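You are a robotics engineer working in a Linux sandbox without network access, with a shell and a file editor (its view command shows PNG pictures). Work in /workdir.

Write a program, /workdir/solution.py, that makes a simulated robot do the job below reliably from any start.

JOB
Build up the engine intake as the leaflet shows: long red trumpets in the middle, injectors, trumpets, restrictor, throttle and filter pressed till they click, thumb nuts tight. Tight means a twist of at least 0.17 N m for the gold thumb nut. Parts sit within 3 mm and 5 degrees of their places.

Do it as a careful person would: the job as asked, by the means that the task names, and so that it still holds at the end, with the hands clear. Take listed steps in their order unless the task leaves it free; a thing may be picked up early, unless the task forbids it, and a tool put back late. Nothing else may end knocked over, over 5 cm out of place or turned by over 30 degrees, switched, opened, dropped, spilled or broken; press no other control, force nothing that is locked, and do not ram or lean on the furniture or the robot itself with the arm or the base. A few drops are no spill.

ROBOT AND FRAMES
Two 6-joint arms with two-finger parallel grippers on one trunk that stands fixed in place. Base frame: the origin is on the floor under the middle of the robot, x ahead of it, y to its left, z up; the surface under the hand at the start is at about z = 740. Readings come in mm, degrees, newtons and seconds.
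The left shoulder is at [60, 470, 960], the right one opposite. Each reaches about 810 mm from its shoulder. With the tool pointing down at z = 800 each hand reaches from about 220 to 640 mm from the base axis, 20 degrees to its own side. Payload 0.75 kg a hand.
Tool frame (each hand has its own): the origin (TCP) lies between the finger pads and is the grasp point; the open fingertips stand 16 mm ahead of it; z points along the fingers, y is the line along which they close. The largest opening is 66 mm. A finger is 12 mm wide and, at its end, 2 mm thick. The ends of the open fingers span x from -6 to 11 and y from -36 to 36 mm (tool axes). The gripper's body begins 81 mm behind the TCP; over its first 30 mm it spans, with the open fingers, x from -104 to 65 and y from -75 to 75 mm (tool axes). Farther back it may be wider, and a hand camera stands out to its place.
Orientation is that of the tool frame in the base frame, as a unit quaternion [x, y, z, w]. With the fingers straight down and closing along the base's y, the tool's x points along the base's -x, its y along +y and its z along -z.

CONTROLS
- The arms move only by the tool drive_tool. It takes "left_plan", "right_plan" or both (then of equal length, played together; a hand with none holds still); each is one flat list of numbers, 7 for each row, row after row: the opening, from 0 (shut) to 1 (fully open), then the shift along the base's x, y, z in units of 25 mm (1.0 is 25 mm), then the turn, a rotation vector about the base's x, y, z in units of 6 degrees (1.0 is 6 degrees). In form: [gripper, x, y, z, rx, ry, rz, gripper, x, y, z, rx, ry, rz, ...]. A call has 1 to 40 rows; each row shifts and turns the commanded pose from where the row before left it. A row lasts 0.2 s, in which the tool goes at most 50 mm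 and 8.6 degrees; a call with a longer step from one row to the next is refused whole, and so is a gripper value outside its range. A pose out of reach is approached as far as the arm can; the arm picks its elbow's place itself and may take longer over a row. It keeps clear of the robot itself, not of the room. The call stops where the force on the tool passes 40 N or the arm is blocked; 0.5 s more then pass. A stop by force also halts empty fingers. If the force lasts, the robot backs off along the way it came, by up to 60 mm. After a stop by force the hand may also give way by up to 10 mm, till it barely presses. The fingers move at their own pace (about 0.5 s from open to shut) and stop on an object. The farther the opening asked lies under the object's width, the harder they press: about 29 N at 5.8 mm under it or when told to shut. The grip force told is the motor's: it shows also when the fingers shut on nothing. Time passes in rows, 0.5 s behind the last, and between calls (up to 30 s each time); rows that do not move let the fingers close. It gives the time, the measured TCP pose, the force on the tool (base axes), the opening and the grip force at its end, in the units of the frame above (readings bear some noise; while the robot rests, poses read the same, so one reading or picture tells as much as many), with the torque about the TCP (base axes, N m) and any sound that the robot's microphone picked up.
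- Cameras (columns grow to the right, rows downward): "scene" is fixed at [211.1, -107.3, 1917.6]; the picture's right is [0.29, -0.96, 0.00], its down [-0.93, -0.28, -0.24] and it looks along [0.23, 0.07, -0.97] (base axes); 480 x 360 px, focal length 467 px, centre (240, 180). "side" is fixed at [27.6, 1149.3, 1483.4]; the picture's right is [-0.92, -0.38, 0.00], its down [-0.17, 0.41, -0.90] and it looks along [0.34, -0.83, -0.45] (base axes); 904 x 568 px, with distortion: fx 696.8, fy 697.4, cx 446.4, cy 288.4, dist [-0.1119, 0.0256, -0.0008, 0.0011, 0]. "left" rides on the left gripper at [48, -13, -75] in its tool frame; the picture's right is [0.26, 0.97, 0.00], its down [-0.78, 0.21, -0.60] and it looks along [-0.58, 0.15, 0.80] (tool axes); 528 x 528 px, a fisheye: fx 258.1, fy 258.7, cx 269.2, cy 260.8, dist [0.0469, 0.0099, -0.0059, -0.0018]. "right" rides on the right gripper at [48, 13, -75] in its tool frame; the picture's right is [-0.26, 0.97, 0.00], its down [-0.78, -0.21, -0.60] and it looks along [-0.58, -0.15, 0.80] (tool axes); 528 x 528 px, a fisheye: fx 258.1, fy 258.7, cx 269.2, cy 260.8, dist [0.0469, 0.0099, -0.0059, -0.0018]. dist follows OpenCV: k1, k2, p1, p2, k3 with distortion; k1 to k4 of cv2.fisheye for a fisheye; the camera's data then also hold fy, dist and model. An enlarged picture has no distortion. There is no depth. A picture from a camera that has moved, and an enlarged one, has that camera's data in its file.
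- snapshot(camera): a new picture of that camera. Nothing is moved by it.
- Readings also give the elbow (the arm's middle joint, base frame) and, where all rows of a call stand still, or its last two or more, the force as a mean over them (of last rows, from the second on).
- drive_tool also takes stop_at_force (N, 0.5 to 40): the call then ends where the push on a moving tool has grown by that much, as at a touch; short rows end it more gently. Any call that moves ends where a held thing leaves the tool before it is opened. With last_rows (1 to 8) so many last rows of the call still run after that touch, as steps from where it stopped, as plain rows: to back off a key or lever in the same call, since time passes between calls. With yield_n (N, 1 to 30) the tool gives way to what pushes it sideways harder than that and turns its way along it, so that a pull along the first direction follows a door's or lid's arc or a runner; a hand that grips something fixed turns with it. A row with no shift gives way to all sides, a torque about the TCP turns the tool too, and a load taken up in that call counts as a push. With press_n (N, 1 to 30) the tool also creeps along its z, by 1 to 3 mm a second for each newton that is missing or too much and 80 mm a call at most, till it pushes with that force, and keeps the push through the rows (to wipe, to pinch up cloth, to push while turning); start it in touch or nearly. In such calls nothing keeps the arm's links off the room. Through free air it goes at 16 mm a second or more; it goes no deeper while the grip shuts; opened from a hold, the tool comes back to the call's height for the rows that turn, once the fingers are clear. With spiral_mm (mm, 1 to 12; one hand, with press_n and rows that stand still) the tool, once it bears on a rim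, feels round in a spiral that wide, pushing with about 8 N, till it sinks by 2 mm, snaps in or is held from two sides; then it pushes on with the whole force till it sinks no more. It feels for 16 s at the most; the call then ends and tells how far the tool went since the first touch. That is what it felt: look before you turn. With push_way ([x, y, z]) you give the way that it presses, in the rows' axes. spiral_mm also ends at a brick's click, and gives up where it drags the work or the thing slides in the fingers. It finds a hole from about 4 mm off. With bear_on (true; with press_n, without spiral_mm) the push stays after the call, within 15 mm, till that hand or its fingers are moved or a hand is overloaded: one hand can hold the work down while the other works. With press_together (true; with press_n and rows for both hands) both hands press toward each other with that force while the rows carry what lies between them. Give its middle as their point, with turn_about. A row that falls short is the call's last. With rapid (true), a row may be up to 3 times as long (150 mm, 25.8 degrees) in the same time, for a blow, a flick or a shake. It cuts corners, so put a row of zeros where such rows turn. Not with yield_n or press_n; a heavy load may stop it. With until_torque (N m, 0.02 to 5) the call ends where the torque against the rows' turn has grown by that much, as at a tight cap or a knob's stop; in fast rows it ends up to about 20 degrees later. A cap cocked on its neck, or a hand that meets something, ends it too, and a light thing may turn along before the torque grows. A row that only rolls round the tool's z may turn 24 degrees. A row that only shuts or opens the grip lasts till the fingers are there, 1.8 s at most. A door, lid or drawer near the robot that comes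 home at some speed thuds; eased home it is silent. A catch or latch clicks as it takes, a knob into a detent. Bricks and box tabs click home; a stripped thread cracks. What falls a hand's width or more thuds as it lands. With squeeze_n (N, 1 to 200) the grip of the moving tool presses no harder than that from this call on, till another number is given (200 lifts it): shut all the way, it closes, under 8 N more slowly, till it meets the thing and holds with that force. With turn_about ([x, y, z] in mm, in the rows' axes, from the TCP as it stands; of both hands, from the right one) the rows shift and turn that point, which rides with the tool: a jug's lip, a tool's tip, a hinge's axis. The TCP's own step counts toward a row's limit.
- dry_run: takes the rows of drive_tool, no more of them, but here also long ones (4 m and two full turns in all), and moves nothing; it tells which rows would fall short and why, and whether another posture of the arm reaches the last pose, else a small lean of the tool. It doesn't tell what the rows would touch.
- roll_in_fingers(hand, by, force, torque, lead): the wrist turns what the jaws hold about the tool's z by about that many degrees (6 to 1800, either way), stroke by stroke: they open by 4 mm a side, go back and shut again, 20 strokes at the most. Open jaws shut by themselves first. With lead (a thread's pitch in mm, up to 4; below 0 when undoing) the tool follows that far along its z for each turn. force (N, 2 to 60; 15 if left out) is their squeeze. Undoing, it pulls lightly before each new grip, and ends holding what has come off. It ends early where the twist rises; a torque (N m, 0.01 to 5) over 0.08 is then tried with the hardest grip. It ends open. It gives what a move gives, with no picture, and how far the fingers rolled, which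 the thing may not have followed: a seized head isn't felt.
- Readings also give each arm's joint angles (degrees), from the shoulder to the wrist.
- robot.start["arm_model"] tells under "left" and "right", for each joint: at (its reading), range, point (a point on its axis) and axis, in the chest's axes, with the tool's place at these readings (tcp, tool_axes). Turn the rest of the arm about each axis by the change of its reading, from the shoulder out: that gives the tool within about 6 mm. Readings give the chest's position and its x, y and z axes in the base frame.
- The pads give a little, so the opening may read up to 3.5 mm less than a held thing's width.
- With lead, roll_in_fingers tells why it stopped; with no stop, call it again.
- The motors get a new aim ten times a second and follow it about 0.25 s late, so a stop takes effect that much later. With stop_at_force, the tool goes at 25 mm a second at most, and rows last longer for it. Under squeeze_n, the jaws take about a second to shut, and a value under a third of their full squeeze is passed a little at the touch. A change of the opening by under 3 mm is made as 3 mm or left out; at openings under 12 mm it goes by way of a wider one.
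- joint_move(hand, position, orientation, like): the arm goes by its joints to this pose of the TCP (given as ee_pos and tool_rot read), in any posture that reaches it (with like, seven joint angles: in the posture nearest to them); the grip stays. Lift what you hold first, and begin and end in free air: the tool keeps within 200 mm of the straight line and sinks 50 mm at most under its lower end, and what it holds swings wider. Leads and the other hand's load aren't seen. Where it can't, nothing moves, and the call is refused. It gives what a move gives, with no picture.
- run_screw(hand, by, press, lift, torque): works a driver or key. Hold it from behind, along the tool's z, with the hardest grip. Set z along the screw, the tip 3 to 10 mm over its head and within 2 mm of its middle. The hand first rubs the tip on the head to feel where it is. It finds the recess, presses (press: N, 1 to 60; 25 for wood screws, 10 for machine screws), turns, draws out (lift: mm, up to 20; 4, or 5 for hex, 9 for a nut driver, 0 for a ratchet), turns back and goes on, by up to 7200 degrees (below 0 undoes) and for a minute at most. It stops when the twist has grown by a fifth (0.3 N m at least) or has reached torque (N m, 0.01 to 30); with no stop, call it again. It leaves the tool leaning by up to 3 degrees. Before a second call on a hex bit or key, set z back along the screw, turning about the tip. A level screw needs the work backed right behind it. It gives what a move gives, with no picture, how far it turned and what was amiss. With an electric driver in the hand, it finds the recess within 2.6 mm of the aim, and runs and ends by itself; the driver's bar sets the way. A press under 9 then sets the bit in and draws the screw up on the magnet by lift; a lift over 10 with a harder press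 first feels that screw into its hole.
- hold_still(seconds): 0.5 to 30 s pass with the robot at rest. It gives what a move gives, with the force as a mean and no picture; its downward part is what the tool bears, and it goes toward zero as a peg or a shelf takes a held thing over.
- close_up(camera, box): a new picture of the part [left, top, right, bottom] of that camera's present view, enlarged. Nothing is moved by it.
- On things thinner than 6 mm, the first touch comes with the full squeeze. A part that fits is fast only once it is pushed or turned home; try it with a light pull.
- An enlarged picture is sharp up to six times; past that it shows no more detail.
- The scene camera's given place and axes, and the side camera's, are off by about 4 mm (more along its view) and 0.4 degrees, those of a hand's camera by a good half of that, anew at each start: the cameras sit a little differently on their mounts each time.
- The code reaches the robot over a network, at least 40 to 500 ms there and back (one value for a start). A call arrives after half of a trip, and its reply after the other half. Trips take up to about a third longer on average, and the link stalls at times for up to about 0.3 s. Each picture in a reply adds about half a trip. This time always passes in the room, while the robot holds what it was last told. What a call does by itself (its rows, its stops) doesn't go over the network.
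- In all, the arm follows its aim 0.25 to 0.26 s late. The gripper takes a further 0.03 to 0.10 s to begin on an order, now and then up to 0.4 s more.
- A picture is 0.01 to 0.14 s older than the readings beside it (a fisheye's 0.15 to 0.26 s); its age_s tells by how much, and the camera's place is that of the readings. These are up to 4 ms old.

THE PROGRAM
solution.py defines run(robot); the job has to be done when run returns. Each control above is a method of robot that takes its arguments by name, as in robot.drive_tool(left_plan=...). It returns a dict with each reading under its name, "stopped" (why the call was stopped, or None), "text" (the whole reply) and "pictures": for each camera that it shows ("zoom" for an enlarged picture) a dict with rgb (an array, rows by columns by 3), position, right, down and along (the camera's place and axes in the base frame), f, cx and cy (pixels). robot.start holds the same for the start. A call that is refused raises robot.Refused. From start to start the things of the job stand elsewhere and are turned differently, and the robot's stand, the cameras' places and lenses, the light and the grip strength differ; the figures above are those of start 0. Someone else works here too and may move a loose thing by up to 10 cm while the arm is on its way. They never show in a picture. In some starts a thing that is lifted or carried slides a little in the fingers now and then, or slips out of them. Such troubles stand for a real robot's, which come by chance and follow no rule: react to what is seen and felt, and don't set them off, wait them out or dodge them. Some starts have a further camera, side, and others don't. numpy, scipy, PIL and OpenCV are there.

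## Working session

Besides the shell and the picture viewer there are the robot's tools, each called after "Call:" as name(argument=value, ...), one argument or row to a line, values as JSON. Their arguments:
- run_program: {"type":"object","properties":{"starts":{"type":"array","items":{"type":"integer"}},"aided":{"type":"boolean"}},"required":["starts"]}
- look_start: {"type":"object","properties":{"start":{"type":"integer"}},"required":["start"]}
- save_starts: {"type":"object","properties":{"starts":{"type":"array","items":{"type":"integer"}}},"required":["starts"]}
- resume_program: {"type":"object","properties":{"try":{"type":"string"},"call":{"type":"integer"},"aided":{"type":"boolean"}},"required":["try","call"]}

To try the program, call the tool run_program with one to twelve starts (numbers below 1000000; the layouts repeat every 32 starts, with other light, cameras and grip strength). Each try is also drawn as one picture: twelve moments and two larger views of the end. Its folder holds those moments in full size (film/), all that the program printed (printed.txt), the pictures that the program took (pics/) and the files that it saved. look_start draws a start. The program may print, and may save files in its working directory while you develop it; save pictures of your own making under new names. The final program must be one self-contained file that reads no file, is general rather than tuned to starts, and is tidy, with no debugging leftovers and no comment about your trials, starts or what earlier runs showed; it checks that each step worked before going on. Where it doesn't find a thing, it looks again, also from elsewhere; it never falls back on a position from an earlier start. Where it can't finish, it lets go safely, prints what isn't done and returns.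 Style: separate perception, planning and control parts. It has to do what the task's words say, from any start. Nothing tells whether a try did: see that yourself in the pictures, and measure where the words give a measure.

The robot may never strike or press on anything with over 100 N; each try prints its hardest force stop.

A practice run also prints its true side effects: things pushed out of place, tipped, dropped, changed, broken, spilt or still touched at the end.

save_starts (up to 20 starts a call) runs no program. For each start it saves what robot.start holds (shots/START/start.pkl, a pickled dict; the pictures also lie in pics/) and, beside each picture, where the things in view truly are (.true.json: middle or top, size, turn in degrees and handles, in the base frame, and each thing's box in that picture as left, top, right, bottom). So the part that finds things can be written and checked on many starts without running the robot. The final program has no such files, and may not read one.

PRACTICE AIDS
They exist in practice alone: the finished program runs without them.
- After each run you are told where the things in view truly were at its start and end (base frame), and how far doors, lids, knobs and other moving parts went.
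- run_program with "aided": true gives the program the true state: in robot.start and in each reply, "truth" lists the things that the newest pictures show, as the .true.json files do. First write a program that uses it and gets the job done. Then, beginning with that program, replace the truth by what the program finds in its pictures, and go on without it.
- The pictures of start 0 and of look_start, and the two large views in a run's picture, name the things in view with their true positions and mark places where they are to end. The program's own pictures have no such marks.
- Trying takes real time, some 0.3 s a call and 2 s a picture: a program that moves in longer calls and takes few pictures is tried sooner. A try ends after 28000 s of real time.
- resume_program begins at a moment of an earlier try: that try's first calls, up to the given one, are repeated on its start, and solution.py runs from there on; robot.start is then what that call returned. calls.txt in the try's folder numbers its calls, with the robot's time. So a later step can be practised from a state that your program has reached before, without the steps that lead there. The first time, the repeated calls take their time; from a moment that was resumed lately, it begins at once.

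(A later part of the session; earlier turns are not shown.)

```bash
cd /workdir && cat src/g_arm.py
```

```text
# ======================================================================================
# Control: one arm
# ======================================================================================
ROW_SHIFT, ROW_TURN = 42.0, 7.5 * DEG
FAST_TURN = 1.5 * DEG   # a joint that ends a move with a longer row may coast on
PIXELS_PER_MM = 4.5
DITHER = np.array([0, 0, 0, 0, 0, 1.5]) * DEG
STIFFNESS = np.array([68, 265, 240, 58, 100, 18]) * 1000.0   # N mm per radian


class Calibration:
    """Where an arm's tool and camera truly are at a reading. The numbers are the offsets of the six
    joints, the shift of the shoulder and the twist of the camera on its mount."""

    SIGMA = np.r_[np.full(6, 2.5 * DEG), 8.0, 8.0, 3.0, spread(2.5, 0.3)]
    NOISE = spread(0.35, 0.1)

    def __init__(self, shoulder, mount):
        self.shoulder, self.mount = shoulder, mount
        self.numbers, self.sightings = np.zeros(15), []

    def tool(self, q, numbers=None):
        numbers = self.numbers if numbers is None else numbers
        return shifted(tool_pose(q + numbers[:6]), self.shoulder + numbers[6:9])

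    def camera(self, q, numbers=None):
        numbers = self.numbers if numbers is None else numbers
        return self.tool(q, numbers) @ self.mount @ nudge(numbers[9:])

    def joints(self, T):
        return joint_angles(shifted(T, -self.shoulder - self.numbers[6:9])) - self.numbers[:6]

    def learn(self, q, fit, true_pose):
        """Takes in a fit, made about the tool at the reading q, of a thing whose pose is known."""
        pivot = self.tool(q)
        covariance = np.linalg.inv(fit.info + np.diag(spread(30, 15) ** -2)) + np.diag(self.NOISE ** 2)
        seen = inv(self.camera(q)) @ fit.T @ inv(true_pose) @ pivot
        self.sightings = self.sightings[-39:] + [(q, inv(pivot), seen, np.linalg.inv(np.linalg.cholesky(covariance)))]
        misses = lambda n: np.array([w @ twist_of(back @ self.camera(at, n) @ T) for at, back, T, w in self.sightings])
        for _ in range(2):
            now = misses(self.numbers)
            trust = (1 + (now ** 2).mean(1, keepdims=True) / 6) ** -0.5
            J = np.array([((misses(self.numbers + 1e-3 * s) - now) * trust).ravel() * 1e3 for s in np.diag(self.SIGMA)]).T
            self.numbers = self.numbers - self.SIGMA * np.linalg.solve(
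                J.T @ J + np.eye(15), J.T @ (now * trust).ravel() + self.numbers / self.SIGMA)


def jacobian(q, spot=PINCH):
    """How a spot of the tool moves and the tool turns with each joint."""
    T = tool_pose(q)
    moved = [tool_pose(q + 1e-6 * e) for e in np.eye(6)]
    turn = lambda D: np.array([D[2, 1], D[0, 2], D[1, 0]])
    return np.array([np.r_[apply(M, spot) - apply(T, spot), turn(M[:3, :3] @ T[:3, :3].T)] for M in moved]).T * 1e6


def give(q, down):
    """How far the joints give under a force (N) that presses the pinch down."""
    return -down * jacobian(q)[2] / STIFFNESS


def friction(q, weight):
    """How far the command must lie from the joint angles q for them to stay there with a weight (N) in
    the hand: the middle and the half width of the band in which friction holds them."""
    load, sag = 6.3 * np.sin(q[1] + ELBOW_OFFSET) + 2.4 * np.sin(q[1] + q[2]) + 1.4, give(q, weight)
    middle = -np.array([0, 0.155 * load, 0.37, 0, 0, 0]) * DEG - sag
    return middle, np.array([0.17, 0.1 * load, 0.35, 0.03, 0.03, 0.03]) * DEG + 0.55 * np.abs(sag)


class Arm:
    """Moves one arm along true poses, making up for its offsets and for the friction and the give of
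    its joints. `sense` tells for each joint where in its band of friction it is (-1 to 1). In free air
    the command follows from that and from where the arm has got to; while the hand touches something
    it is kept in `command`."""

    def __init__(self, robot, name):
        self.robot, self.name = robot, name
        self.take(robot.start)
        self.shoulder = np.add(robot.start["chest position"], robot.start["arm_model"][name]["point"][1]).round()
        self.mount = inv(self.read_pose) @ View.of(robot.start["pictures"][name]).T
        self.calibration = Calibration(self.shoulder, self.mount)
        self.sense, self.borne, self.command = np.zeros(6), 0.0, None
        self.aim_opening = FULL_OPENING
        self.load, self.grip, self.in_tool = None, None, None
        self.sounds, self.tried = [], []

    def take(self, reply):
        read = lambda key: np.array(reply[f"{self.name}_{key}"], float)
        self.read_pose = pose(Rotation.from_quat(read("tool_rot")).as_matrix(), read("ee_pos"))
        self.force, self.moment, self.opening = read("force"), read("moment"), float(read("opening"))
        self.reply, self.stopped = reply, reply.get("stopped") or ""

    @property
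    def q(self):
        return joint_angles(shifted(self.read_pose, -self.shoulder))

    @property
    def tool(self):
        return self.calibration.tool(self.q)

    def holds(self, grip):
        return abs(self.opening - grip.width + 1) < 0.22 * grip.width + 1

    def play(self, rows, **options):
        """Drives the rows; tells whether they all ran."""
        for first in range(0, len(rows), 40):
            plan = [float(number) for row in rows[first:first + 40] for number in row]
            self.take(self.robot.drive_tool(**{f"{self.name}_plan": plan}, **options))
            self.sounds.append(str(self.reply.get("heard")))
            if self.stopped:
                self.command = self.q if "now the measured one" in self.stopped else None
                break
        if self.load and not self.holds(self.grip):
            raise Mishap(f"the {self.load.kind.name} has left the fingers")
        return not self.stopped

    def still(self, count=1):
        return [[self.aim_opening / FULL_OPENING, 0, 0, 0, 0, 0, 0]] * count

    def holding_command(self, q):
        middle, band = friction(q, self.borne)
        return q + middle + band * self.sense

    def present_command(self):
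        return self.holding_command(self.q) if self.command is None else self.command

    def send(self, start, commands, touching=False, rest=0, **options):
        """Takes the command through these joint angles, one to a row. The wrist follows small turns only
        along with larger ones, so the hand rolls a little to and fro in rows that hardly turn it."""
        path, rows = [start], []
        for k, q in enumerate(commands):
            turning = np.abs(q - path[-1]).max() > 3 * DEG
            path.append(q if turning else q + DITHER / 2 * (-1) ** (len(commands) - k))
        poses = [tool_pose(q) for q in [*path, commands[-1] + DITHER, commands[-1]]]
        for A, B in zip(poses, poses[1:]):
            shift, turn = B[:3, 3] - A[:3, 3], rotvec(B[:3, :3] @ A[:3, :3].T)
            parts = int(max(length(shift) / 49.5, length(turn) / (8.5 * DEG))) + 1
            rows += [[self.aim_opening / FULL_OPENING, *shift / (25 * parts), *turn / (6 * DEG * parts)]] * parts
        self.command = commands[-1] if touching else None
        return self.play(rows + self.still(rest), **options)

    def go(self, joints, down=0.0, **options):
        """Takes the arm through these joint angles, bearing down with a force (N) on what it touches."""
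        start, commands, way = self.present_command(), [], [self.q, *joints]
        self.borne = self.grip.weight if self.load else 0.0
        for last, q in zip(way, joints):
            self.sense = np.clip(self.sense + (q - last) / (0.03 * DEG), -1, 1)
            commands.append(self.holding_command(q) + give(q, down))
        ran = self.send(start, commands, **options)
        if self.command is None:
            band = friction(self.q, self.borne)[1]
            slid = (np.ptp(way, axis=0) > 1.5 * band) & (np.abs(way[-1] - way[-2]) < FAST_TURN)
            self.sense = np.where(slid, self.sense, np.clip(self.sense + (way[-1] - self.q) / band, -1, 1))
        return ran

    def follow(self, poses, opening=None, **options):
        """Goes through poses, one to a row."""
        self.aim_opening = self.aim_opening if opening is None else opening
        return self.go([self.calibration.joints(T) for T in poses], **options)

    def slide(self, goal, step=ROW_SHIFT, **options):
        """Goes straight to a pose."""
        return self.follow(between(self.tool, goal, step), **options)

    def rise(self, height):
        return self.slide(shifted(self.tool, height * UP), 12)

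    def swing(self, point, lean, heading, **options):
        """Turns the tool about the upright through a point that it pinches."""
        start = heading + wrap(heading_of(self.tool) - heading)
        headings = np.linspace(start, heading, int(abs(heading - start) / (8 * DEG)) + 2)[1:]
        return self.follow([hand_pose(point, h, lean) for h in headings], **options)

    def offset(self, goal):
        """Where the foot of the load is, seen from its goal."""
        return (self.tool @ self.in_tool)[:3, 3] - goal[:3, 3]

    def push(self, force, touch=None, rows=3):
        """Bears down with a force (N) on what the hand touches, or met at the joint angles `touch`; with no
        force, the arm relaxes."""
        q, start = self.q if touch is None else touch, self.present_command()
        self.sense, self.borne = np.clip(give(q, force) / (0.5 * DEG), -1, 1), 0.0
        goal = self.holding_command(q) + give(q, force)
        return self.send(start, [start + (goal - start) * k / rows for k in range(1, rows + 1)], touching=True, rest=1)

    def shoulder_turn(self, q, drop):
        """The turn of the shoulder alone that lowers the pinch by `drop`."""
        return np.eye(6)[1] * -drop / jacobian(q + self.calibration.numbers[:6])[2, 1]

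    def above(self, T, height):
        """The pose from which a dip by `height` leads to T."""
        q = self.calibration.joints(T)
        return self.calibration.tool(q - self.shoulder_turn(q, height))

    def dip(self, drop, **options):
        """Lowers the hand by the shoulder alone, which keeps the friction of the other joints out of its way."""
        turn, rows = self.shoulder_turn(self.q, drop), int(abs(drop) / 3) + 1
        return self.go([self.q + turn * k / rows for k in range(1, rows + 1)], **options)

    def gap_to(self, goal, across, along, spot, turn):
        """The gap between the tool and a goal, and how the joints close it. Its units are `along` for a spot of
        the tool on the way of a dip, `across` beside that way, and `turn` for the tool's turn."""
        J, tool = jacobian(self.q + self.calibration.numbers[:6], spot), self.tool
        scale = np.diag(1 / np.r_[across, across, along, np.full(3, turn)])
        scale[:2, 2] = -J[:2, 1] / J[2, 1] / across
        return scale @ J, scale @ np.r_[apply(goal, spot) - apply(tool, spot), rotvec(goal[:3, :3] @ tool[:3, :3].T)]

    def settle(self, goal, across, along, spot=PINCH, turn=1.3 * DEG, tries=7):
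        """Corrects the pose till the gap to a goal is within its units; a small gap is partly chance."""
        for _ in range(tries):
            J, gap = self.gap_to(goal, across, along, spot, turn)
            size = max(length(gap[:2]), abs(gap[2]), length(gap[3:]) / 1.5)
            if size < 1:
                return True
            self.go([self.q + self.correction(J, gap) * np.interp(size, (1, 4), (0.7, 1))])
        return False

    def creep(self, goal, spot):
        """Goes slowly to a pose close by, in touch with something."""
        step = self.correction(*self.gap_to(goal, 0.6, 1.0, spot, 1.5 * DEG))
        rows = int(length(goal[:3, 3] - self.tool[:3, 3]) / 3) + 1
        return self.go([self.q + step * k / rows for k in range(1, rows + 1)], touching=True)

    def correction(self, J, gap):
        """The cheapest change of the joints that closes a gap. Each of the big joints brings in an error when it
        moves, above all when it turns back, so it is left alone if its part matters little."""
        options = []
        for big in itertools.product((0, 1), repeat=3):
            free = np.r_[big, 1, 1, 1]
            step = np.linalg.solve((J * free).T @ (J * free) + np.eye(6) / (6 * DEG) ** 2, (J * free).T @ gap)
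            errors = free * np.array([0.04, 0.06, 0.06, 0, 0, 0]) * DEG * np.where(step * self.sense < 0, 2, 1)
            options.append((((J @ step - gap) ** 2).sum() + ((J * errors) ** 2).sum(), step))
        return min(options, key=lambda option: option[0])[1]

    def set_jaws(self, opening, squeeze=200):
        self.aim_opening = opening
        self.play(self.still(), squeeze_n=squeeze)

    def heard(self, sound):
        return any(sound in heard for heard in self.sounds)

    def look(self, around=None, radius=np.inf):
        """A picture from the hand, enlarged to a ball about a point if that is small, and the reading it belongs to."""
        whole = View.of(self.robot.start["pictures"][self.name])
        whole.T = self.calibration.camera(self.q)
        distance = 1.0 if around is None else length(around - whole.T[:3, 3])
        half = max(whole.focal[0] * radius / distance, 44)
        if half > 170:
            view = View.of(self.robot.snapshot(camera=self.name)["pictures"][self.name])
        else:
            middle = np.clip(whole.project(around), half, whole.size - half)
            box = [float(v) for v in np.r_[middle - half, middle + half]]
            view = View.of(self.robot.close_up(camera=self.name, box=box)["pictures"]["zoom"])
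            view = view.shrunk(min(1.0, PIXELS_PER_MM * distance / view.focal[0]))
        q = joint_angles(shifted(view.T @ inv(self.mount), -self.shoulder))
        view.T = self.calibration.camera(q)
        return view, q
```

```bash
cd /workdir && cat src/i_job.py
```

```text
# ======================================================================================
# The job
# ======================================================================================
# Where a hand looks at the jig from: x and y (toward its own side) from the jig, height, heading
# against the arm's own, and lean.
SIGHTING_STANCES = ((-130, 110, 215, 0, 15), (-170, 20, 200, 45, 30), (-60, 190, 190, -35, 35), (-150, 60, 185, 10, 38),
                    (-110, 150, 240, -40, 5), (-190, 90, 180, 50, 8), (-70, 60, 200, 0, 28))
# Where a hand looks over the table from: x, y (toward its own side) and heading (outward).
SEARCH_STANCES = ((400, 400, 10), (400, 170, -30), (230, 300, -15))
PUSHES = (8, 14, 20, 25, 29, 32)   # N
PRESS_LIMITS = (25, 25, 32, 32, 32, 32, 32)
AIMS = [rot_z(k * 137 * DEG)[:, 0] * miss for k, miss in enumerate((0, 0, 0.8, 0.8, 0.8, 0, 1.2, 1.2, 1.2, 1.2, 1.2))]


class Job:
    def __init__(self, robot):
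        self.arms = [Arm(robot, name) for name in ("left", "right")]
        self.bench = Bench(robot)
        self.done = []

    # ---- moving about

    def travel(self, arm, goal, opening=None):
        balls = hand_balls(max(arm.opening, opening or 0), arm.mount[:3, 3])
        if arm.load:
            balls = np.vstack([balls, np.pad(apply(arm.in_tool, skin(arm.load.kind)), ((0, 0), (0, 1)))])
        for _ in range(3):
            corners, poses = plan_route(arm, goal, balls, self.bench.others(arm.load)), []
            for A, B in zip([arm.tool] + corners, corners):
                if length(twist_of(inv(A) @ B) / spread(3, 1)) > 1 or B is goal:
                    poses += sweep(arm, A, B, ROW_SHIFT, ROW_TURN) + [B]
            if arm.follow(poses[:-1], opening):
                return
            arm.rise(20)
        raise Mishap(f"the {arm.name} arm was stopped on its way")

    def park(self, *arms):
        for arm in arms:
            side = np.sign(arm.shoulder[1])
            parked = hand_pose(np.array([230, side * 680, 1080.0]), side * 45 * DEG, 10 * DEG)
            if length(arm.tool[:3, 3] - parked[:3, 3]) > 40:
                self.travel(arm, parked)

    def make_room(self, arm):
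        self.park(*[other for other in self.arms if other is not arm])

    def calibrate(self, arm):
        self.make_room(arm)
        side = np.sign(arm.shoulder[1])
        for x, y, z, heading, lean in SIGHTING_STANCES:
            point = apply(self.bench.jig.T, (x, side * y, z))
            T = hand_pose(point, natural_heading(arm, point) + side * heading * DEG, lean * DEG)
            self.travel(arm, from_polar(arm, polar(arm, T)), FULL_OPENING)
            self.bench.sight_jig(arm, *((8, 3) if len(arm.calibration.sightings) < 2 else (4, 1.5)))
        if len(arm.calibration.sightings) < 4:
            raise Mishap(f"the {arm.name} hand doesn't see the jig")

    # ---- taking and setting down

    def pick(self, move):
        """Takes a thing up, unless a close look shows that the plan for it no longer holds; tells whether it did."""
        arm, thing, grip = move.arm, move.thing, move.grip
        self.make_room(arm)
        self.travel(arm, shifted(move.pick, PICK_LIFT * UP), grip.opening)
        self.bench.check_loose(arm, thing)
        seen = thing.T if thing.kind.period else spun(thing.T, -yaw_of(inv(move.origin) @ thing.T))
        if apart(move.origin, seen, 8, 10) > 1:
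            return False
        move.pick, move.origin = seen @ inv(move.origin) @ move.pick, seen
        arm.tried.append(move.pick)
        arm.slide(shifted(move.pick, 4 * UP), 15)
        arm.settle(move.pick, 1.0, 1.2)
        arm.set_jaws(0, grip.squeeze)
        if not arm.holds(grip):
            arm.set_jaws(grip.opening)
            self.bench.forget(thing)
            raise Mishap(f"the fingers missed the {thing.kind.name}")
        arm.load, arm.grip, arm.in_tool, thing.move = thing, grip, lined_up(inv(arm.tool) @ thing.T), move
        arm.rise(PICK_LIFT + 5)
        self.bench.check_load(arm)
        return True

    def carrying_pose(self, arm, goal, planned):
        """The tool's pose that puts the load at a goal, as near to a planned pose as the load's symmetry allows."""
        period, turn = arm.load.kind.period, yaw_of(inv(goal) @ planned @ arm.in_tool)
        return spun(goal, np.round(turn / period) * period if period else turn) @ inv(arm.in_tool)

    def lower(self, arm, goal, gap):
        """Lets the load down to a gap above its goal, giving way sideways; tells whether it got there."""
        R, foot = arm.tool[:3, :3], arm.in_tool[:3, 3]
        while True:
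            before = arm.offset(goal)
            point = apply(arm.tool, foot) - np.r_[np.clip(before[:2], -0.7, 0.7), min(before[2] - gap + 3, 20)]
            arm.creep(pose(R, point - R @ foot), foot)
            if not gap + 2 < arm.offset(goal)[2] < before[2] - 2.5:
                return arm.offset(goal)[2] <= gap + 2

    def release(self, arm):
        arm.load = None
        arm.push(0)
        arm.set_jaws(arm.grip.opening)
        arm.rise(PICK_LIFT)

    def aim(self, arm, goal, planned, depth):
        """Brings the load to just above a goal that takes it `depth` deep, and dips it in; tells whether it went in."""
        start = arm.above(shifted(self.carrying_pose(arm, goal, planned), depth * UP), 5.5)
        arm.slide(start, 5)
        arm.settle(start, 0.6, 2.5, arm.in_tool[:3, 3], (0.45 if arm.load.kind.high[1] > 100 else 1.3) * DEG)
        arm.dip(arm.offset(goal)[2] - depth + 5, touching=True)
        if depth and arm.offset(goal)[2] > depth - 3:
            arm.push(4)
        return not depth or arm.offset(goal)[2] < depth - 3

    def put_down(self, arm, goal, planned):
        """Sets the load on the table, or an injector into the rack."""
        thing = arm.load
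        depth = RACK.height - RACK_FLOOR_Z if thing.kind is INJECTOR and standing(goal) else 0
        self.travel(arm, shifted(self.carrying_pose(arm, goal, planned), (depth + 16) * UP))
        for shift in AIMS:
            self.bench.find_load(arm)
            if self.aim(arm, shifted(goal, shift), planned, depth):
                break
            arm.push(0)
            arm.rise(14)
        self.lower(arm, goal, -6)
        thing.T, thing.astray = shifted(goal, arm.offset(goal) * (1, 1, 0)), not standing(goal)
        self.release(arm)

    # ---- fitting parts

    def hover(self, move, seat):
        """Holds the load above its seat and looks at both; returns where the seat is seen to be."""
        arm, goal = move.arm, self.bench.jig.T @ seat.T
        high = shifted(self.carrying_pose(arm, goal, move.place), (seat.depth + 16) * UP)
        if length(arm.offset(goal)[:2]) > 10:
            self.travel(arm, high)
        else:
            arm.slide(high, 8)
        self.bench.check_load(arm)
        self.bench.sight_jig(arm, 2, 0.7)
        goal = self.bench.find_seat(arm, seat)
        T = self.carrying_pose(arm, goal, move.place)
        if abs(lean_of(T) - lean_of(move.place)) > 4 * DEG and not has_room(arm, T, self.bench.others(arm.load)):
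            raise Mishap(f"the {arm.load.kind.name} lies askew in the fingers")
        return goal

    def bed_down(self, arm, goal, seat):
        """Lets a load that has entered its seat down into it; tells whether it rests there."""
        self.lower(arm, goal, seat.rest)
        arm.push(5)
        self.bench.check_load(arm)
        off = inv(goal) @ arm.load.T
        return off[2, 3] < seat.rest + 3 and length(off[:2, 3]) < 3.5 and tilt_of(off) < 4 * DEG

    def press(self, arm, part, most):
        """Pushes down ever harder till the part clicks, the hand slides or `most` (N) is reached."""
        touch, start = arm.q, arm.tool[2, 3]
        for force in PUSHES:
            if arm.heard("snap") or force > most or arm.tool[2, 3] < start - 7:
                break
            arm.push(force, touch)
        part.clicked = arm.heard("snap")

    def insert(self, move, seat):
        arm, part = move.arm, move.thing
        for shift in AIMS:
            goal = self.hover(move, seat)
            arm.sounds, part.seat = [], seat
            entered = self.aim(arm, shifted(goal, shift), move.place, seat.depth)
            if entered and self.bed_down(arm, goal, seat) or arm.heard("snap"):
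                break
            arm.push(0)
            arm.rise(seat.depth + 10 - arm.offset(goal)[2])
            part.seat = None
        else:
            arm.tried.append(move.place)
            raise Mishap(f"the {part.kind.name} doesn't go in")
        self.press(arm, part, arm.grip.push)
        part.T = shifted(goal, (0 if part.clicked else seat.rest) * UP)
        self.release(arm)

    def press_home(self, part, most):
        """Presses from above on a part that rests in its seat, with up to `most` (N)."""
        press = PRESSES[part.kind]
        arm, T = plan_press(self.arms, part, self.bench.others(part))
        arm.tried.append(T)
        self.make_room(arm)
        self.travel(arm, shifted(T, 35 * UP), press.opening)
        self.bench.check_seated(arm, part)
        point = apply(part.T, (0, 0, press.height))
        start = arm.above(shifted(T, point - apply(T, TIP)), 5.5)
        arm.slide(shifted(start, 2 * UP), 8)
        arm.settle(start, 0.6, 2.0, TIP)
        arm.sounds = []
        arm.set_jaws(press.width)
        arm.dip(apply(arm.tool, TIP)[2] - point[2] + 3, touching=True)
        self.press(arm, part, most)
        arm.push(0)
        arm.set_jaws(press.opening)
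        arm.rise(PICK_LIFT)
        self.bench.check_seated(arm, part)

    def stroke(self, arm, nut, lean, first, last):
        """Turns a nut by one stroke. Tells whether the fingers were felt to slide round it: its rim then forces
        them apart, or they work their way off it, which ends the stroke."""
        grip, point = GRIPS[NUT], apply(nut.T, (0, 0, 10.5))
        T = hand_pose(point, first, lean)
        if arm.tool[2, 3] > T[2, 3] + 8:
            arm.slide(shifted(T, 3 * UP), 8)
        arm.settle(T, 1.5, 1.2)
        arm.set_jaws(0)
        start, openings, worked_off = apply(arm.tool, PINCH), [arm.opening], False
        for heading in np.linspace(first, last, max(3, int(np.ceil((first - last) / (33 * DEG)))) + 1)[1:]:
            if arm.holds(grip) and not worked_off:
                arm.swing(point - 0.3 * UP, lean, heading, down=3, touching=True)
                openings.append(arm.opening)
                worked_off = length((apply(arm.tool, PINCH) - start)[:2]) > 5
        arm.push(0)
        arm.set_jaws(grip.opening)
        arm.swing(point + 3 * UP, lean, first)
        return worked_off or np.max(openings - np.minimum.accumulate(openings)) > 0.45

    def screw_down(self, nut):
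        """Turns a nut till it is down and its flutes show that it withstands the hardest grip, which slides
        round it only at about twice the twist that is asked for. The higher it seems to stand, the more
        strokes it has to withstand."""
        arm, lean, first, last = plan_strokes(self.arms, nut.T, self.bench.others(nut))
        self.make_room(arm)
        self.travel(arm, hand_pose(apply(nut.T, (0, 0, 35)), first, lean), GRIPS[NUT].opening)
        self.bench.check_seated(arm, nut)
        withstood = 0
        for _ in range(int(12 * 2 * np.pi / (first - last))):
            before, slid = yaw_of(nut.T), self.stroke(arm, nut, lean, first, last)
            rise, turn = self.bench.check_seated(arm, nut), abs(wrap(yaw_of(nut.T) - before, FLUTE))
            withstood = 0 if turn > 5 * DEG else withstood + (slid and turn < 3.5 * DEG)
            if withstood >= max(3, 2 * rise) and rise < 3.5:
                arm.rise(PICK_LIFT)
                return
        raise Mishap("a nut didn't get tight")

    # ---- the steps

    def planner(self):
        return Planner(self.arms, self.bench.things, self.bench.table)

    def bring(self, seat, candidates=None):
        """Takes a part to its seat, by way of the table if no hand can do that in one go; returns it. A part
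        that has come to rest on something else is taken first."""
        loose = self.bench.loose(seat.kind)
        candidates = candidates or [thing for thing in loose if apply(thing.T, skin(thing.kind))[:, 2].min() > TABLE_Z + 11] or loose
        if not candidates:
            raise Mishap(f"no {seat.kind.name} was found")
        for _ in range(7):
            move = self.planner().next_move(candidates, self.bench.jig.T @ seat.T, seat.depth + 12)
            if move.arm is None:
                break
            if not self.pick(move):
                continue
            if move.final:
                self.insert(move, seat)
                return move.thing
            self.put_down(move.arm, move.goal, move.place)
        raise Mishap(f"no hand can bring the {seat.kind.name} to its place")

    def look_at(self, part):
        """Makes sure that a part that was set on the jig is there."""
        arm, above = part.move.arm, shifted(part.move.place, PICK_LIFT * UP)
        if length(arm.tool[:3, 3] - above[:3, 3]) > 25:
            self.make_room(arm)
            self.travel(arm, above, GRIPS[part.kind].opening)
        self.bench.check_seated(arm, part)

    def askew(self, part):
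        """How far a part that has a front is turned from its place."""
        return abs(wrap(yaw_of(part.T) - yaw_of(self.bench.jig.T))) if part.kind.period == 2 * np.pi else 0.0

    def straighten(self, part):
        """Sets a part down anew if it is askew and hasn't clicked yet; the click locks its turn."""
        for allowed in (2 * DEG, 2 * DEG, 3 * DEG):
            if not part.clicked and self.askew(part) > allowed:
                seat, part.seat = part.seat, None
                self.look_at(self.bring(seat, [part]))

    def install(self, seat):
        """Sets a part in its seat and presses or screws it home."""
        part = self.bench.occupant(seat) or self.bring(seat)
        self.look_at(part)
        if part.kind is NUT:
            self.screw_down(part)
        for most in PRESS_LIMITS if part.kind in PRESSES else ():
            self.straighten(part)
            if not part.clicked:
                self.press_home(part, most)
        if part.kind in PRESSES and not part.clicked:
            raise Mishap(f"the {part.kind.name} didn't click")
        if self.askew(part) > 5 * DEG:
            print(f"Not right: the {part.kind.name} has clicked home {self.askew(part) / DEG:.0f} degrees askew.")

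    def empty_hands(self):
        """Puts away what the hands still hold, and takes them out of the way."""
        for arm in self.arms:
            thing = arm.load
            if thing and thing.seat is None and arm.holds(arm.grip):
                self.put_down(arm, *self.planner().put_away(arm))
            elif thing:
                if thing.seat:
                    thing.T, thing.astray = shifted(self.bench.jig.T @ thing.seat.T, thing.seat.rest * UP), True
                else:
                    self.bench.forget(thing)
                self.release(arm)
        self.park(*self.arms)

    def look_round(self, thoroughly):
        """Looks over the table; for what the scene camera doesn't show, if need be also with the hands' cameras."""
        self.empty_hands()
        self.bench.survey()
        for arm, (x, y, heading) in itertools.product(self.arms, SEARCH_STANCES):
            if thoroughly and any(self.bench.missing(kind) for kind in LOOSE_KINDS):
                side = np.sign(arm.shoulder[1])
                self.make_room(arm)
                self.travel(arm, hand_pose(np.array([x, side * y, 1010.0]), side * heading * DEG, -10 * DEG), FULL_OPENING)
                self.bench.survey_from(arm)

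    def persist(self, step, *arguments):
        """Does a step; after a mishap it looks round and tries again."""
        for attempt in range(7):
            try:
                if attempt:
                    self.look_round(thoroughly=attempt > 1)
                return step(*arguments)
            except Mishap as mishap:
                reason = str(mishap)
        raise Trouble(reason)

    def in_order(self, seats):
        """The seats of a step, those first that lie farthest from the parts, so that no part is carried past its like."""
        middle = np.mean([thing.T[1, 3] for thing in self.bench.loose(seats[0].kind)] or [0])
        return sorted(seats, key=lambda seat: -abs((self.bench.jig.T @ seat.T)[1, 3] - middle))

    def find_jig(self):
        if self.bench.jig is None:
            raise Mishap("the jig wasn't found")

    def prepare(self):
        self.persist(self.find_jig)
        for arm in self.arms:
            self.persist(self.calibrate, arm)

    def do_step(self, name, seats):
        for seat in self.in_order(seats):
            for arm in self.arms:
                arm.tried = []
            self.persist(self.install, seat)
        self.done.append(name)


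def run(robot):
    job = Job(robot)
    try:
        job.prepare()
        for name, seats in LEAFLET_STEPS:
            job.do_step(name, seats)
    except (Trouble, robot.Refused) as trouble:
        print(f"Stopped, as {trouble}. Not done:", ", ".join(name for name, _ in LEAFLET_STEPS if name not in job.done))
    try:
        job.empty_hands()
    except (Mishap, robot.Refused) as trouble:
        print(f"The hands are not clear, as {trouble}.")
```

```bash
cd /workdir && cat dev/hooks.py dev/xlib.py dev/x8.py dev/st.py; ls dev runs
```

```text
# ---------------- development hooks (never part of the final program)
import pickle, time, os, sys, traceback
np.set_printoptions(precision=2, suppress=True, linewidth=200)
class Spy:
    def __init__(s, robot, first=0):
        s._r=robot; s.start=robot.start; s.Refused=robot.Refused; s.n=first; s.clock=0; s.log=[]; s.out=open('log.txt','w'); s.fits=0; s.t0=time.time()
    def __getattr__(s, name):
        f=getattr(s._r,name)
        def call(**kw):
            s.n+=1
            r=f(**kw); s.clock=r.get('clock',s.clock)
            s.log.append((s.n,name,kw,{k:v for k,v in r.items() if k!='pictures'}))
            extra=[l.replace('tool went since the first touch','went') for l in r['text'].split('\n') if not l.startswith(('left','right','clock','chest','stopped','stops so'))] if name not in('snapshot','close_up') else []
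            if r.get('stopped') or extra: say('  !',name if name!='drive_tool' else '',{k:v for k,v in kw.items() if 'plan' not in k and k!='push_way'},(r.get('stopped') or '').replace('the commanded pose is now the measured one','CMD=MEAS').replace('it sank and bears again, or is held from two sides','SANK').replace('stopped in ',''),extra)
            return r
        return call
SPY=None
def say(*a):
    print('%4d %6.1f'%(SPY.n,SPY.clock),*a,file=SPY.out,flush=True)
def picture(view,fitter=None,fit=None,s=1):
    im=cv2.resize(view.rgb,None,fx=s,fy=s,interpolation=cv2.INTER_CUBIC)
    if fitter is not None and len(getattr(fitter,'points',()))>0:
        uv,n,_=fitter.image(fit.twist); gap,st=fitter.offsets(uv,n,0.8)
        for p,g,w in zip(uv,gap,st):
            cv2.circle(im,tuple(np.round(((p+0.5)*s-0.5)*16).astype(int)),12,(0,255,0) if abs(g)<0.8 and w>0.4 else (255,0,255),-1,cv2.LINE_AA,4)
    return im
_run=EdgeFitter.run
def _spy_run(self,*a,**k):
    t=time.time(); f=_run(self,*a,**k)
    if self.view.T[2,3]<1500:
        name=next((k.name for k in ALL_KINDS if k.solids is self.solids or k.solids[0] is getattr(self.solids[0],'solid',self.solids[0])),'mix').replace(' ','_')
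        SPY.fits+=1; os.makedirs('fits',exist_ok=True); tag='fits/%04d_%03d_%s'%(SPY.n,SPY.fits,name)
        cv2.imwrite(tag+'.jpg',picture(self.view,self,f)[...,::-1])
        dump_fit(tag,self,f,name)
        say('  fit',name,'sup %.2f n %d'%(f.support,f.count),f.twist/spread(1,1),'%.1fs'%(time.time()-t))
    return f
def dump_fit(tag,F,f,name):
    v=F.view
    pickle.dump(dict(rgb=cv2.imencode('.png',v.rgb)[1],T=v.T,focal=v.focal,centre=v.centre,fisheye=v.fisheye,name=name,guess=F.guess,sigma=F.sigma,pivot=F.pivot,fit=f.T,step=F.step,
        hiders=[(h.kind.name,h.T) if hasattr(h,'kind') else ([s.corners for s in h.solids if hasattr(s,'corners')],h.T) for h in F.hiders]),open(tag+'.pkl','wb'))
EdgeFitter.run=_spy_run
ALL_KINDS=[v for v in list(globals().values()) if isinstance(v,Kind)]
def plain(o):
    if isinstance(o,Kind): return ('KIND',o.name)
    return None
class _P(pickle.Pickler):
    def persistent_id(s,o):
        if isinstance(o,Kind): return 'K:'+o.name
        if isinstance(o,Spy): return 'robot'
        if isinstance(o,type) and globals().get(o.__name__) is o and o.__module__==Kind.__module__: return 'C:'+o.__name__
        for k in ALL_KINDS:
            if o is k.solids: return 'S:'+k.name
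class _U(pickle.Unpickler):
    def persistent_load(s,p):
        if p=='robot': return SPY
        if p[0]=='C': return globals()[p[2:]]
        k=next(k for k in ALL_KINDS if k.name==p[2:]); return k if p[0]=='K' else k.solids
def checkpoint(job,name):
    SPY.hold_still(seconds=0.5)
    _P(open('cp_%s.pkl'%name,'wb')).dump((SPY.n,job,FIRST)); say('CHECKPOINT',name)
def restore(path):
    global FIRST
    n,job,FIRST=_U(open(path,'rb')).load(); SPY.n=n; r=SPY.start; SPY.start=FIRST
    for a in job.arms: a.take(r)
    return job
def run(robot):
    global SPY,FIRST
    SPY=Spy(robot); FIRST=robot.start
    try: main(SPY)
    except Exception: say(traceback.format_exc()); print(traceback.format_exc()[-900:])
    finally: pickle.dump(SPY.log,open('calls.pkl','wb')); print('real %.0fs'%(time.time()-SPY.t0))
def keep(view,name):
    os.makedirs('keep',exist_ok=True); cv2.imwrite('keep/%04d_%s.png'%(SPY.n,name),view.rgb[...,::-1])
    pickle.dump((view.T,view.focal,view.centre,view.fisheye),open('keep/%04d_%s.pkl'%(SPY.n,name),'wb'))
def side_zoom(X,half,name):
    p=SPY.start['pictures'].get('side')
    if p is None: return
    v=View.of(p); P=apply(inv(v.T),X); x=P[:2]/P[2]; r2=x@x; uv=x*(1+p['dist'][0]*r2+p['dist'][1]*r2*r2)*v.focal+v.centre; h=half*v.focal[0]/P[2]
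    keep(View.of(SPY.close_up(camera='side',box=[float(a) for a in (uv[0]-h,uv[1]-h*.63,uv[0]+h,uv[1]+h*.63)])['pictures']['zoom']),name)
JOB=None; SEAT=None
def state(arm,tag=''):
    T=arm.tool; say(tag,arm.name[0],'pinch',apply(inv(JOB.bench.jig.T),apply(T,PINCH)).round(1),'h %.0f l %.0f'%(heading_of(T)/DEG,lean_of(T)/DEG),'F',arm.force.round(),'Mz',arm.moment[2],'open',arm.opening)
def rel(T,seat):
    D=inv(JOB.bench.jig.T@seat.T)@T; return np.r_[D[:3,3],D[0,2]/DEG,D[1,2]/DEG,wrap(yaw_of(D),seat.kind.period or 7)/DEG*bool(seat.kind.period)].round(1)
def where(arm,seat,tag):
    say(tag,'off',rel(arm.tool@arm.in_tool,seat),'F',arm.force.round(),'open',arm.opening)
def truth(name,near=None):
    r=SPY.log[-1][3].get('truth')
    if r is None: return ''
    r=r['things'] if isinstance(r,dict) else r
    L=[t for t in r if name in t['name']]
    if near is not None and L: L=[min(L,key=lambda t:length(np.array(t['centre'])-near))]
    return ['T %s z%s yaw %s tilt %s'%(t['centre'][:2],t.get('foot_top_z'),t.get('yaw'),t.get('tilt')) for t in L]
TRUE_NAME={'fuel rail':'fuel rail','thumb nut':'nut','short trumpet':'short','long trumpet':'long','plenum cover':'cover','air filter':'filter'}
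def true_of(thing,T=None): return truth(TRUE_NAME.get(thing.kind.name,thing.kind.name),apply(thing.T if T is None else T,(0,0,thing.kind.height/2)))
def after(cls,name,hook,before=None):
    f=getattr(cls,name)
    def g(s,*a,**k):
        if before: before(s,*a,**k)
        r=f(s,*a,**k)
        if hook: hook(r,s,*a,**k)
        return r
    setattr(cls,name,g)
def _seat(s,seat):
    global SEAT,JOB
    SEAT=seat; JOB=s; say('=====',seat.kind.name,seat.T[:3,3])
def _mis(self,*a):
    Exception.__init__(self,*a); say('MISHAP',*a); print(SPY.n,'MISHAP',*a)
Mishap.__init__=_mis
after(Job,'install',None,_seat)
after(Planner,'next_move',lambda m,s,*a: say('PLAN','%.1f'%m.cost,*((m.arm.name,'lean %.0f pick %.0f place %.0f l%.0f r%.0f h%.0f %s'%(lean_of(m.pick)/DEG,heading_of(m.pick)/DEG,heading_of(m.place)/DEG,lean_of(m.place)/DEG,roll_of(m.pick)/DEG,m.grip.height,'final' if m.final else 'relay'),m.thing.T[:2,3].round(),m.goal[:3,3].round()) if m.arm else ())))
after(Job,'hover',lambda g,s,m,seat:(say('goal',rel(g,seat)) if seat.host else 0))
after(Arm,'dip',None,lambda arm,*a,**k: where(arm,SEAT,'hover') if arm.load and arm.load.seat else state(arm,'hover'))
after(Job,'aim',lambda r,s,arm,*a: where(arm,SEAT,'AIM %s'%r) if arm.load.seat else say('AIM',r))
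after(Arm,'settle',lambda r,arm,*a,**k: None if r else say('UNSETTLED',(arm.q/DEG).round()))
after(Job,'stroke',lambda r,s,*a: (say('stroke',r,' '.join(SEG)),SEG.clear()))
SEG=[]
after(Job,'lower',lambda r,s,arm,goal,*a:where(arm,SEAT,'low %s'%r) if arm.load.seat else say('down',arm.offset(goal).round(1)))
after(Arm,'push',lambda r,arm,force,*a,**k: (where(arm,SEAT,'push %d'%force) if arm.load else state(arm,'PUSH %d'%force)) if force else None)
after(Bench,'find_load',lambda r,s,arm,*a:say('load',twist_of(inv(pose(p=PINCH))@arm.in_tool@pose(p=(0,0,arm.grip.height)))[:3].round(1),'tilt %.1f'%(tilt_of(arm.load.T)/DEG),'open',arm.opening,*true_of(arm.load)))
after(Bench,'inspect',lambda f,s,arm,thing,*a: say('SEEN',thing.kind.name,'%.2f'%f.support,rel(f.T,thing.seat),'y%.1f'%(yaw_of(f.T)/DEG),*true_of(thing,f.T)) if thing.seat else None)
after(Bench,'add_missing',lambda r,s,v: say('SURVEY',{k.name[:5]:len(s.loose(k)) for k in LOOSE_KINDS},[(t.kind.name,t.middle.round(),t.T[:3,2]) for t in s.things if t.astray]))
after(Arm,'swing',lambda r,arm,point,*a,**k: SEG.append('[%.2f %.1f z%.1f o%.1f%s]'%(arm.moment[2],length((apply(arm.tool,PINCH)-point)[:2]),apply(arm.tool,PINCH)[2]-point[2],arm.opening,'' if r else ' STOP')) if k else None)
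_ps=plan_strokes
def plan_strokes(*a):
    r=_ps(*a); say('STROKES',r[0].name,np.array(r[1:])/DEG); return r
def steps(job,first=0,last=10):
    global JOB
    JOB=job
    try:
        for name,seats in LEAFLET_STEPS[first:last]:
            job.do_step(name,seats); checkpoint(job,name.replace(' ','_'))
    except Trouble as t: say('TROUBLE',t); print('TROUBLE',t)
    job.empty_hands(); print('done',len(job.done),'clock',SPY.clock)
_pp=plan_press
def plan_press(*a):
    r=_pp(*a); say('PRESSPLAN',r[0].name,round(heading_of(r[1])/DEG),round(lean_of(r[1])/DEG)); return r
def main(robot):
    job=Job(robot); job.prepare(); checkpoint(job,'cal'); steps(job)
import sys,re,glob
# summary of presses / pecks per part for runs
for f in sorted(glob.glob('/workdir/runs/%s_start*/log.txt'%sys.argv[1])):
    print(f.split('/')[-2]); line=''; last=''
    for l in open(f):
        if ' fit ' in l: continue
        w=l.split()
        if len(w)<3: continue
        if w[2]=='=====':
            if line: print('  ',line)
            line='%s %s:'%(w[0],w[3][:5]); strokes=0
        elif w[2]=='PLAN' and len(w)>6: line+=' %s%s'%(w[4][0],w[6])
        elif w[2]=='AIM': line+=' +' if w[3]=='True' else ' -'
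        elif w[2] in('push','PUSH') and int(w[3])>=8: line+=' %s%s'%(w[2][0],w[3])
        elif 'snap' in l: line+=' *'
        elif w[2]=='UNSETTLED': line+=' U'
        elif w[2]=='MISHAP': line+=' <%s>'%' '.join(w[-3:])
        elif w[2]=='stroke': line+='!' if w[3]=='True' else '.'
        elif w[2]=='STROKES': line+=' S%s%s '%(w[3][0],re.findall(r'[\d.]+',l.split('[')[1])[0])
        if 'passed its limit' in l: line+=' F'
    print('  ',line)
dev:
a1.py
a2.py
an.py
b1.py
bundle.py
cam.py
cl.py
dk.py
dk2.py
e1.py
e2.py
e3.py
e4.py
e5.py
ed.py
exp_base.py
fi1.py
fi2.py
fi3.py
fitload.py
fl.py
hooks.py
i1.py
i2.py
i3.py
i4.py
i5.py
i6.py
k1.py
k2.py
kin.py
lg.sh
m1.py
m2.py
m3.py
m4.py
mos.py
mv.py
nut.py
nut2.py
nut3.py
p1.py
p10.py
p2.py
p3.py
p4.py
p5.py
p6.py
p7.py
p8.py
p9.py
prof.py
raw.py
res.sh
s1.py
s2.py
s3.py
s4.py
s5.py
s6.py
sh.py
sl.py
st.py
t1.py
t10.py
t11.py
t12.py
t13.py
t14.py
t15.py
t16.py
t17.py
t18.py
t19.py
t2.py
t3.py
t4.py
t5.py
t6.py
t7.py
t8.py
t9.py
th1.py
th2.py
vis.py
x1.py
x10.py
x11.py
x12.py
x13.py
x2.py
x3.py
x4.py
x5.py
x6.py
x7.py
x8.py
x9.py
xlib.py
xr.py

runs:
002_start0
003_start2
004_start0
005_start0
006_start0
007_start0
007_start1
007_start10
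007_start11
007_start2
007_start3
007_start4
007_start5
007_start6
007_start7
007_start8
007_start9
008_start0
009_start0
009_start1
009_start2
010_start0
011_start0
012_start0
013_start0
014_start0
015_start0
016_start0
017_start0
018_start0
019_start0
020_start0
020_start1
021_start1
022_start1
023_start1
024_start1
025_start0
025_start1
025_start2
025_start3
025_start5
025_start6
026_start1
026_start3
026_start7
027_start10
027_start11
027_start12
027_start2
027_start3
027_start7
027_start8
027_start9
028_start0
029_start12
029_start13
029_start14
029_start15
030_start32
030_start35
030_start38
030_start41
031_start33
031_start36
031_start39
031_start43
031_start44
031_start45
031_start46
031_start47
032_start43
```

```bash
cd /workdir/dev && cat i5.py fl.py p9.py p8.py; cat x13.py; du -sh ../runs; df -h /workdir | tail -1
```

```text
from fl import *
import re
def test(pat):
    d=loadfit(pat); kind=KINDS[d['name']]
    if d['guess'][2,3]>742 or d['guess'][2,3]<738: return
    T=d['fit'] if length(d['fit'][:3,3]-d['guess'][:3,3])<8 else d['guess']; T=upright(*T[:2,3],740,yaw_of(T))
    r=[fit_any_spin(d['view'],kind,G,(4,4,2),1,d['hiders']) for G in (T,T@kind.flipped)]
    print(pat[:22],kind.name,'up %.2f flip %.2f'%(r[0].support,r[1].support), 'z %.1f %.1f'%(r[0].T[2,3]-740,apply(r[1].T,(0,0,kind.height))[2]-740),flush=True)
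    return True

for name,n in (('thumb_nut',6),):
    k=0
    for run in sorted(glob.glob('/workdir/runs/027_start*')+glob.glob('/workdir/runs/025_start*')):
        fs=sorted(glob.glob(run+'/fits/*%s.pkl'%name))
        if fs and k<n: k+=bool(test(fs[0][len('/workdir/runs/'):-4]))
from vis import *
KINDS={k.name.replace(' ','_'):k for k in list(globals().values()) if isinstance(k,Kind)}
def loadfit(pat):
    f=sorted(glob.glob('/workdir/runs/'+pat+'*.pkl'))[0]; d=pickle.load(open(f,'rb'))
    d['view']=View(cv2.imdecode(d['rgb'],1),d['T'],d['focal'],d['centre'],d['fisheye'])
    d['hiders']=[Thing(KINDS[a.replace(' ','_')],T) if isinstance(a,str) else Body([Hull(c) for c in a],T) for a,T in d['hiders']]
    return d
def loadkeep(pat):
    f=sorted(glob.glob('/workdir/runs/'+pat+'*.pkl'))[0]; T,fo,c,fi=pickle.load(open(f,'rb'))
    return View(cv2.imread(f[:-4]+'.png')[...,::-1].copy(),T,fo,c,fi)
def profile(v,T,z0,z1,R,s=8,solids=None,gamma=0.7):
    e=apply(inv(T),v.T[:3,3]); d=np.array([-e[0],-e[1],0]); d/=length(d); u=np.array([d[1],-d[0],0])
    U,V=np.meshgrid(np.arange(-R*s,R*s+1)/s,np.arange(z1*s,z0*s-1,-1)/s)
    uv=v.project(apply(T,U[...,None]*u+V[...,None]*UP)).astype(np.float32)
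    im=cv2.remap(v.rgb,uv,None,cv2.INTER_CUBIC); im=(255*(im/255.)**gamma).astype(np.uint8); g=im.copy()
    for r in range(-R//5*5+5,R+1,5): cv2.line(g,((r+R)*s,0),((r+R)*s,2000),(255,255,255)); cv2.putText(im,str(r),((r+R)*s-8,12),0,.4,(255,255,0)) if r%10==0 else 0
    for z in range(z0//5*5+5,z1,5): cv2.line(g,(0,(z1-z)*s),(2000,(z1-z)*s),(255,255,255)); cv2.putText(im,str(z),(0,(z1-z)*s),0,.4,(255,255,0)) if z%10==0 else 0
    im=cv2.addWeighted(im,.75,g,.25,0)
    if solids:
        F=EdgeFitter(v,solids,T,np.ones(6),step=0.7)
        if F.sample(np.zeros(6)):
            P=F.points; t=-(e@d)/((P-e)@d); Q=e+(P-e)*t[:,None]
            for a,b in zip(Q@u,Q[:,2]): cv2.circle(im,(int((a+R)*s*16),int((z1-b)*s*16)),10,(255,0,255),-1,cv2.LINE_AA,4)
    return im
from p8 import *
for jx,jy in ((605,15),(612,0),(620,0),(628,0)):
  jig=Thing(JIG,upright(jx,jy,740)); things=[jig,Thing(LEAFLET,jig.T@pose(p=(150,0,0)))]; line=''
  for name,seats in LEAFLET_STEPS:
    for seat in seats:
        part=Thing(seat.kind,jig.T@seat.T); out=[]
        for lim in (USUAL,(8*DEG,67*DEG,92*DEG)):
            for g,lift in ((GRIPS[seat.kind],seat.depth+12),(PRESSES.get(seat.kind),PICK_LIFT)):
                if g: out.append(min(stance_costs(a,g.poses(part.T),g,things,lift,lim).min() for a in arms))
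        if max(out)>5: line+=' %s%s'%(seat.kind.name[:5],np.round(out).tolist())
        things.append(part)
  print(jx,jy,line)
for kind,xy in ((NUT,(224,89)),(NUT,(215,0)),(NUT,(215,300)),(NUT,(215,450)),(SHORT,(235,-100)),(SHORT,(235,-400)),(LONG,(235,-300)),(PILLAR,(230,200)),(RESTRICTOR,(720,-250)),(THROTTLE,(740,-300)),(THROTTLE,(760,-350)),(PILLAR,(740,250)),(COVER,(660,450)),(COVER,(380,480))):
    things=layout(12); t=next(t for t in things if t.kind is kind); t.T[:2,3]=xy; things=[o for o in things if o is t or o.kind not in LOOSE_KINDS]
    seat=next(s for _,ss in LEAFLET_STEPS for s in ss if s.kind is kind); print(kind.name,xy,bring(things,seat,[t]),flush=True)
from p1 import *
L=[layout(i) for i in range(16)]
def gap(t,things):
    s=apply(t.T,skin(t.kind))
    return min(min(o.distance(s,60.).min(), t.distance(apply(o.T,skin(o.kind)),60.).min() if o.kind in LOOSE_KINDS else 99) for o in things if o is not t and o.kind not in (INJECTOR,STAND))
def synth(seed):
    rng=np.random.default_rng(seed)
    while True:
        jx,jy=[(505,15),(555,-35),(555,15),(555,65),(605,15),(505,15),(605,15),(605,65),(505,-35),(605,-35),(505,65)][rng.integers(11)]
        J=np.array([jx,jy])+rng.normal(0,5,2); b=L[rng.integers(16)]
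        things=[Thing(JIG,upright(*J,TABLE_Z,rng.normal(0,.3)*DEG)),Thing(LEAFLET,shifted(b[1].T,np.r_[J-b[0].T[:2,3],0]))]
        for kind in LOOSE_KINDS:
            for k in range(kind.count*(kind is not INJECTOR)):
                for _ in range(200):
                    l=L[rng.integers(16)]; s=[t for t in l if t.kind is kind]; s=s[rng.integers(len(s))]
                    t=Thing(kind,spun(shifted(s.T,np.r_[J-l[0].T[:2,3]+rng.normal(0,10,2),0]),rng.normal(0,3)*DEG)); P=apply(t.T,skin(kind))
                    if P[:,0].min()>232 and t.T[0,3]<(715 if kind is not COVER else 640) and gap(t,things)>6: things.append(t); break
        if len(things)==18: break
    moved=''
    if rng.random()<.6:
        t=things[rng.integers(2,18)]; T0=t.T
        for _ in range(100):
            a=rng.uniform(0,7); t.T=spun(shifted(T0,rng.uniform(40,100)*np.array([np.cos(a),np.sin(a),0])),rng.normal(0,10)*DEG)
            if apply(t.T,skin(t.kind))[:,0].min()>232 and gap(t,things)>8: moved=t.kind.name; break
        else: t.T=T0
    rack=next(t for t in things if t.kind is RACK)
    things+=[Thing(INJECTOR,rack.T@pose(p=(0,y,RACK_FLOOR_Z))) for y in RACK_SLOTS_Y]+[Thing(STAND,upright(0,0,TABLE_Z))]
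    return things,moved
class M: arm=arms[0]
def trial(things):
    jig=things[0]; out=[]
    for name,seats in LEAFLET_STEPS:
        my=np.mean([t.T[1,3] for t in things if t.kind is seats[0].kind and t.seat is None])
        for seat in sorted(seats,key=lambda s:-abs((jig.T@s.T)[1,3]-my)):
            o=bring(things,seat); part=next((t for t in things if t.seat is seat),None)
            if part is None:
                c=[t for t in things if t.kind is seat.kind and t.seat is None]; part=c[0]
                o+=str([(t.T[:2,3].round().astype(int).tolist(),round(gap(t,things))) for t in c]); part.seat=seat; part.T=jig.T@seat.T
            rest=[t for t in things if t is not part]; part.move=M
            try:
                if seat.kind is NUT: r=plan_strokes(arms,part.T,rest); o+=' S%d'%round((r[2]-r[3])/DEG) if r[2]-r[3]<45*DEG else ''
                if seat.kind in PRESSES: plan_press(arms,part,rest)
            except Trouble as t: o+=' FAIL '+str(t)
            if 'FAIL' in o or 'LOOP' in o or '*' in o or ' S' in o or o.count('>')>1: out.append(seat.kind.name+o)
    return out
if __name__=='__main__':
    for seed in range(int(sys.argv[1]),int(sys.argv[2])):
        t0=time.time(); things,moved=synth(seed); print(seed,things[0].T[:2,3].round(),moved,'|',' ; '.join(trial(things)),'%.0fs'%(time.time()-t0),flush=True)
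def lay(job,thing,posture,rng):
    P=job.planner(); kind=thing.kind
    for limits in (UTMOST,):
        opts=[]
        for arm in job.arms:
            for grip in [GRIPS[kind]]+[g for g in SPARE_GRIPS.get(kind,[]) if not g.roll]:
                if np.isinf(P.stances(arm,thing,grip,thing.T,PICK_LIFT,limits)[1].min()): continue
                pl=P.resting_places(thing,(arm,),posture)
                for k in rng.permutation(len(pl))[:8]: opts.append(P.transfer(arm,thing,grip,thing.T,pl[k],PICK_LIFT,limits))
    m=cheapest(opts)
    if m.arm is None: say('no way',kind.name); return
    say('LAY',kind.name,m.arm.name,'lean',round(lean_of(m.pick)/DEG),round(lean_of(m.place)/DEG),'roll',round(roll_of(m.pick)/DEG),round(roll_of(m.place)/DEG),m.goal[:3,3],m.goal[:3,2])
    if job.pick(m): job.put_down(m.arm,m.goal,m.place); say('laid',*true_of(thing))
def drop(job,thing,rng):
    P=job.planner(); kind=thing.kind
    m=cheapest(P.transfer(arm,thing,GRIPS[kind],thing.T,shifted(thing.T,0.1*UP),PICK_LIFT) for arm in job.arms)
    if m.arm is None or not job.pick(m): return
    a=m.arm; T=a.tool; l=lean_of(T); l2=l-rng.uniform(35,60)*DEG
    a.slide(hand_pose(apply(T,PINCH)+5*UP,heading_of(T),l2),20); a.load=None; a.set_jaws(66); a.rise(30); say('dropped',kind.name,*true_of(thing))
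def main(robot):
    global JOB,SEAT
    start=int(os.getcwd().split('start')[-1]); rng=np.random.default_rng(start)
    job=JOB=Job(robot); job.prepare(); checkpoint(job,'cal'); b=job.bench
    for kind,n in ((INJECTOR,1),(SHORT,0),(LONG,0),(LONG,1),(RESTRICTOR,0),(THROTTLE,0),(FILTER,0),(PILLAR,0),(NUT,0),(NUT,1)):
        try:
            thing=b.loose(kind)[n]
            if start%2: drop(job,thing,rng)
            else:
                lay(job,thing,kind.lying,rng)
                if (kind,n) in ((LONG,1),(NUT,1)) or kind in (RESTRICTOR,FILTER,THROTTLE) and rng.random()<0.4: lay(job,thing,kind.flipped,rng)
        except Mishap:
            try: job.empty_hands()
            except Mishap: job.empty_hands()
    job.empty_hands(); keep(b.scene_view(),'plan'); checkpoint(job,'laid')
    pickle.dump([(t.kind.name,t.T) for t in b.things],open('believed.pkl','wb'))
5.8G	../runs
/dev/vda        252G  7.4G   74G  10% /
```

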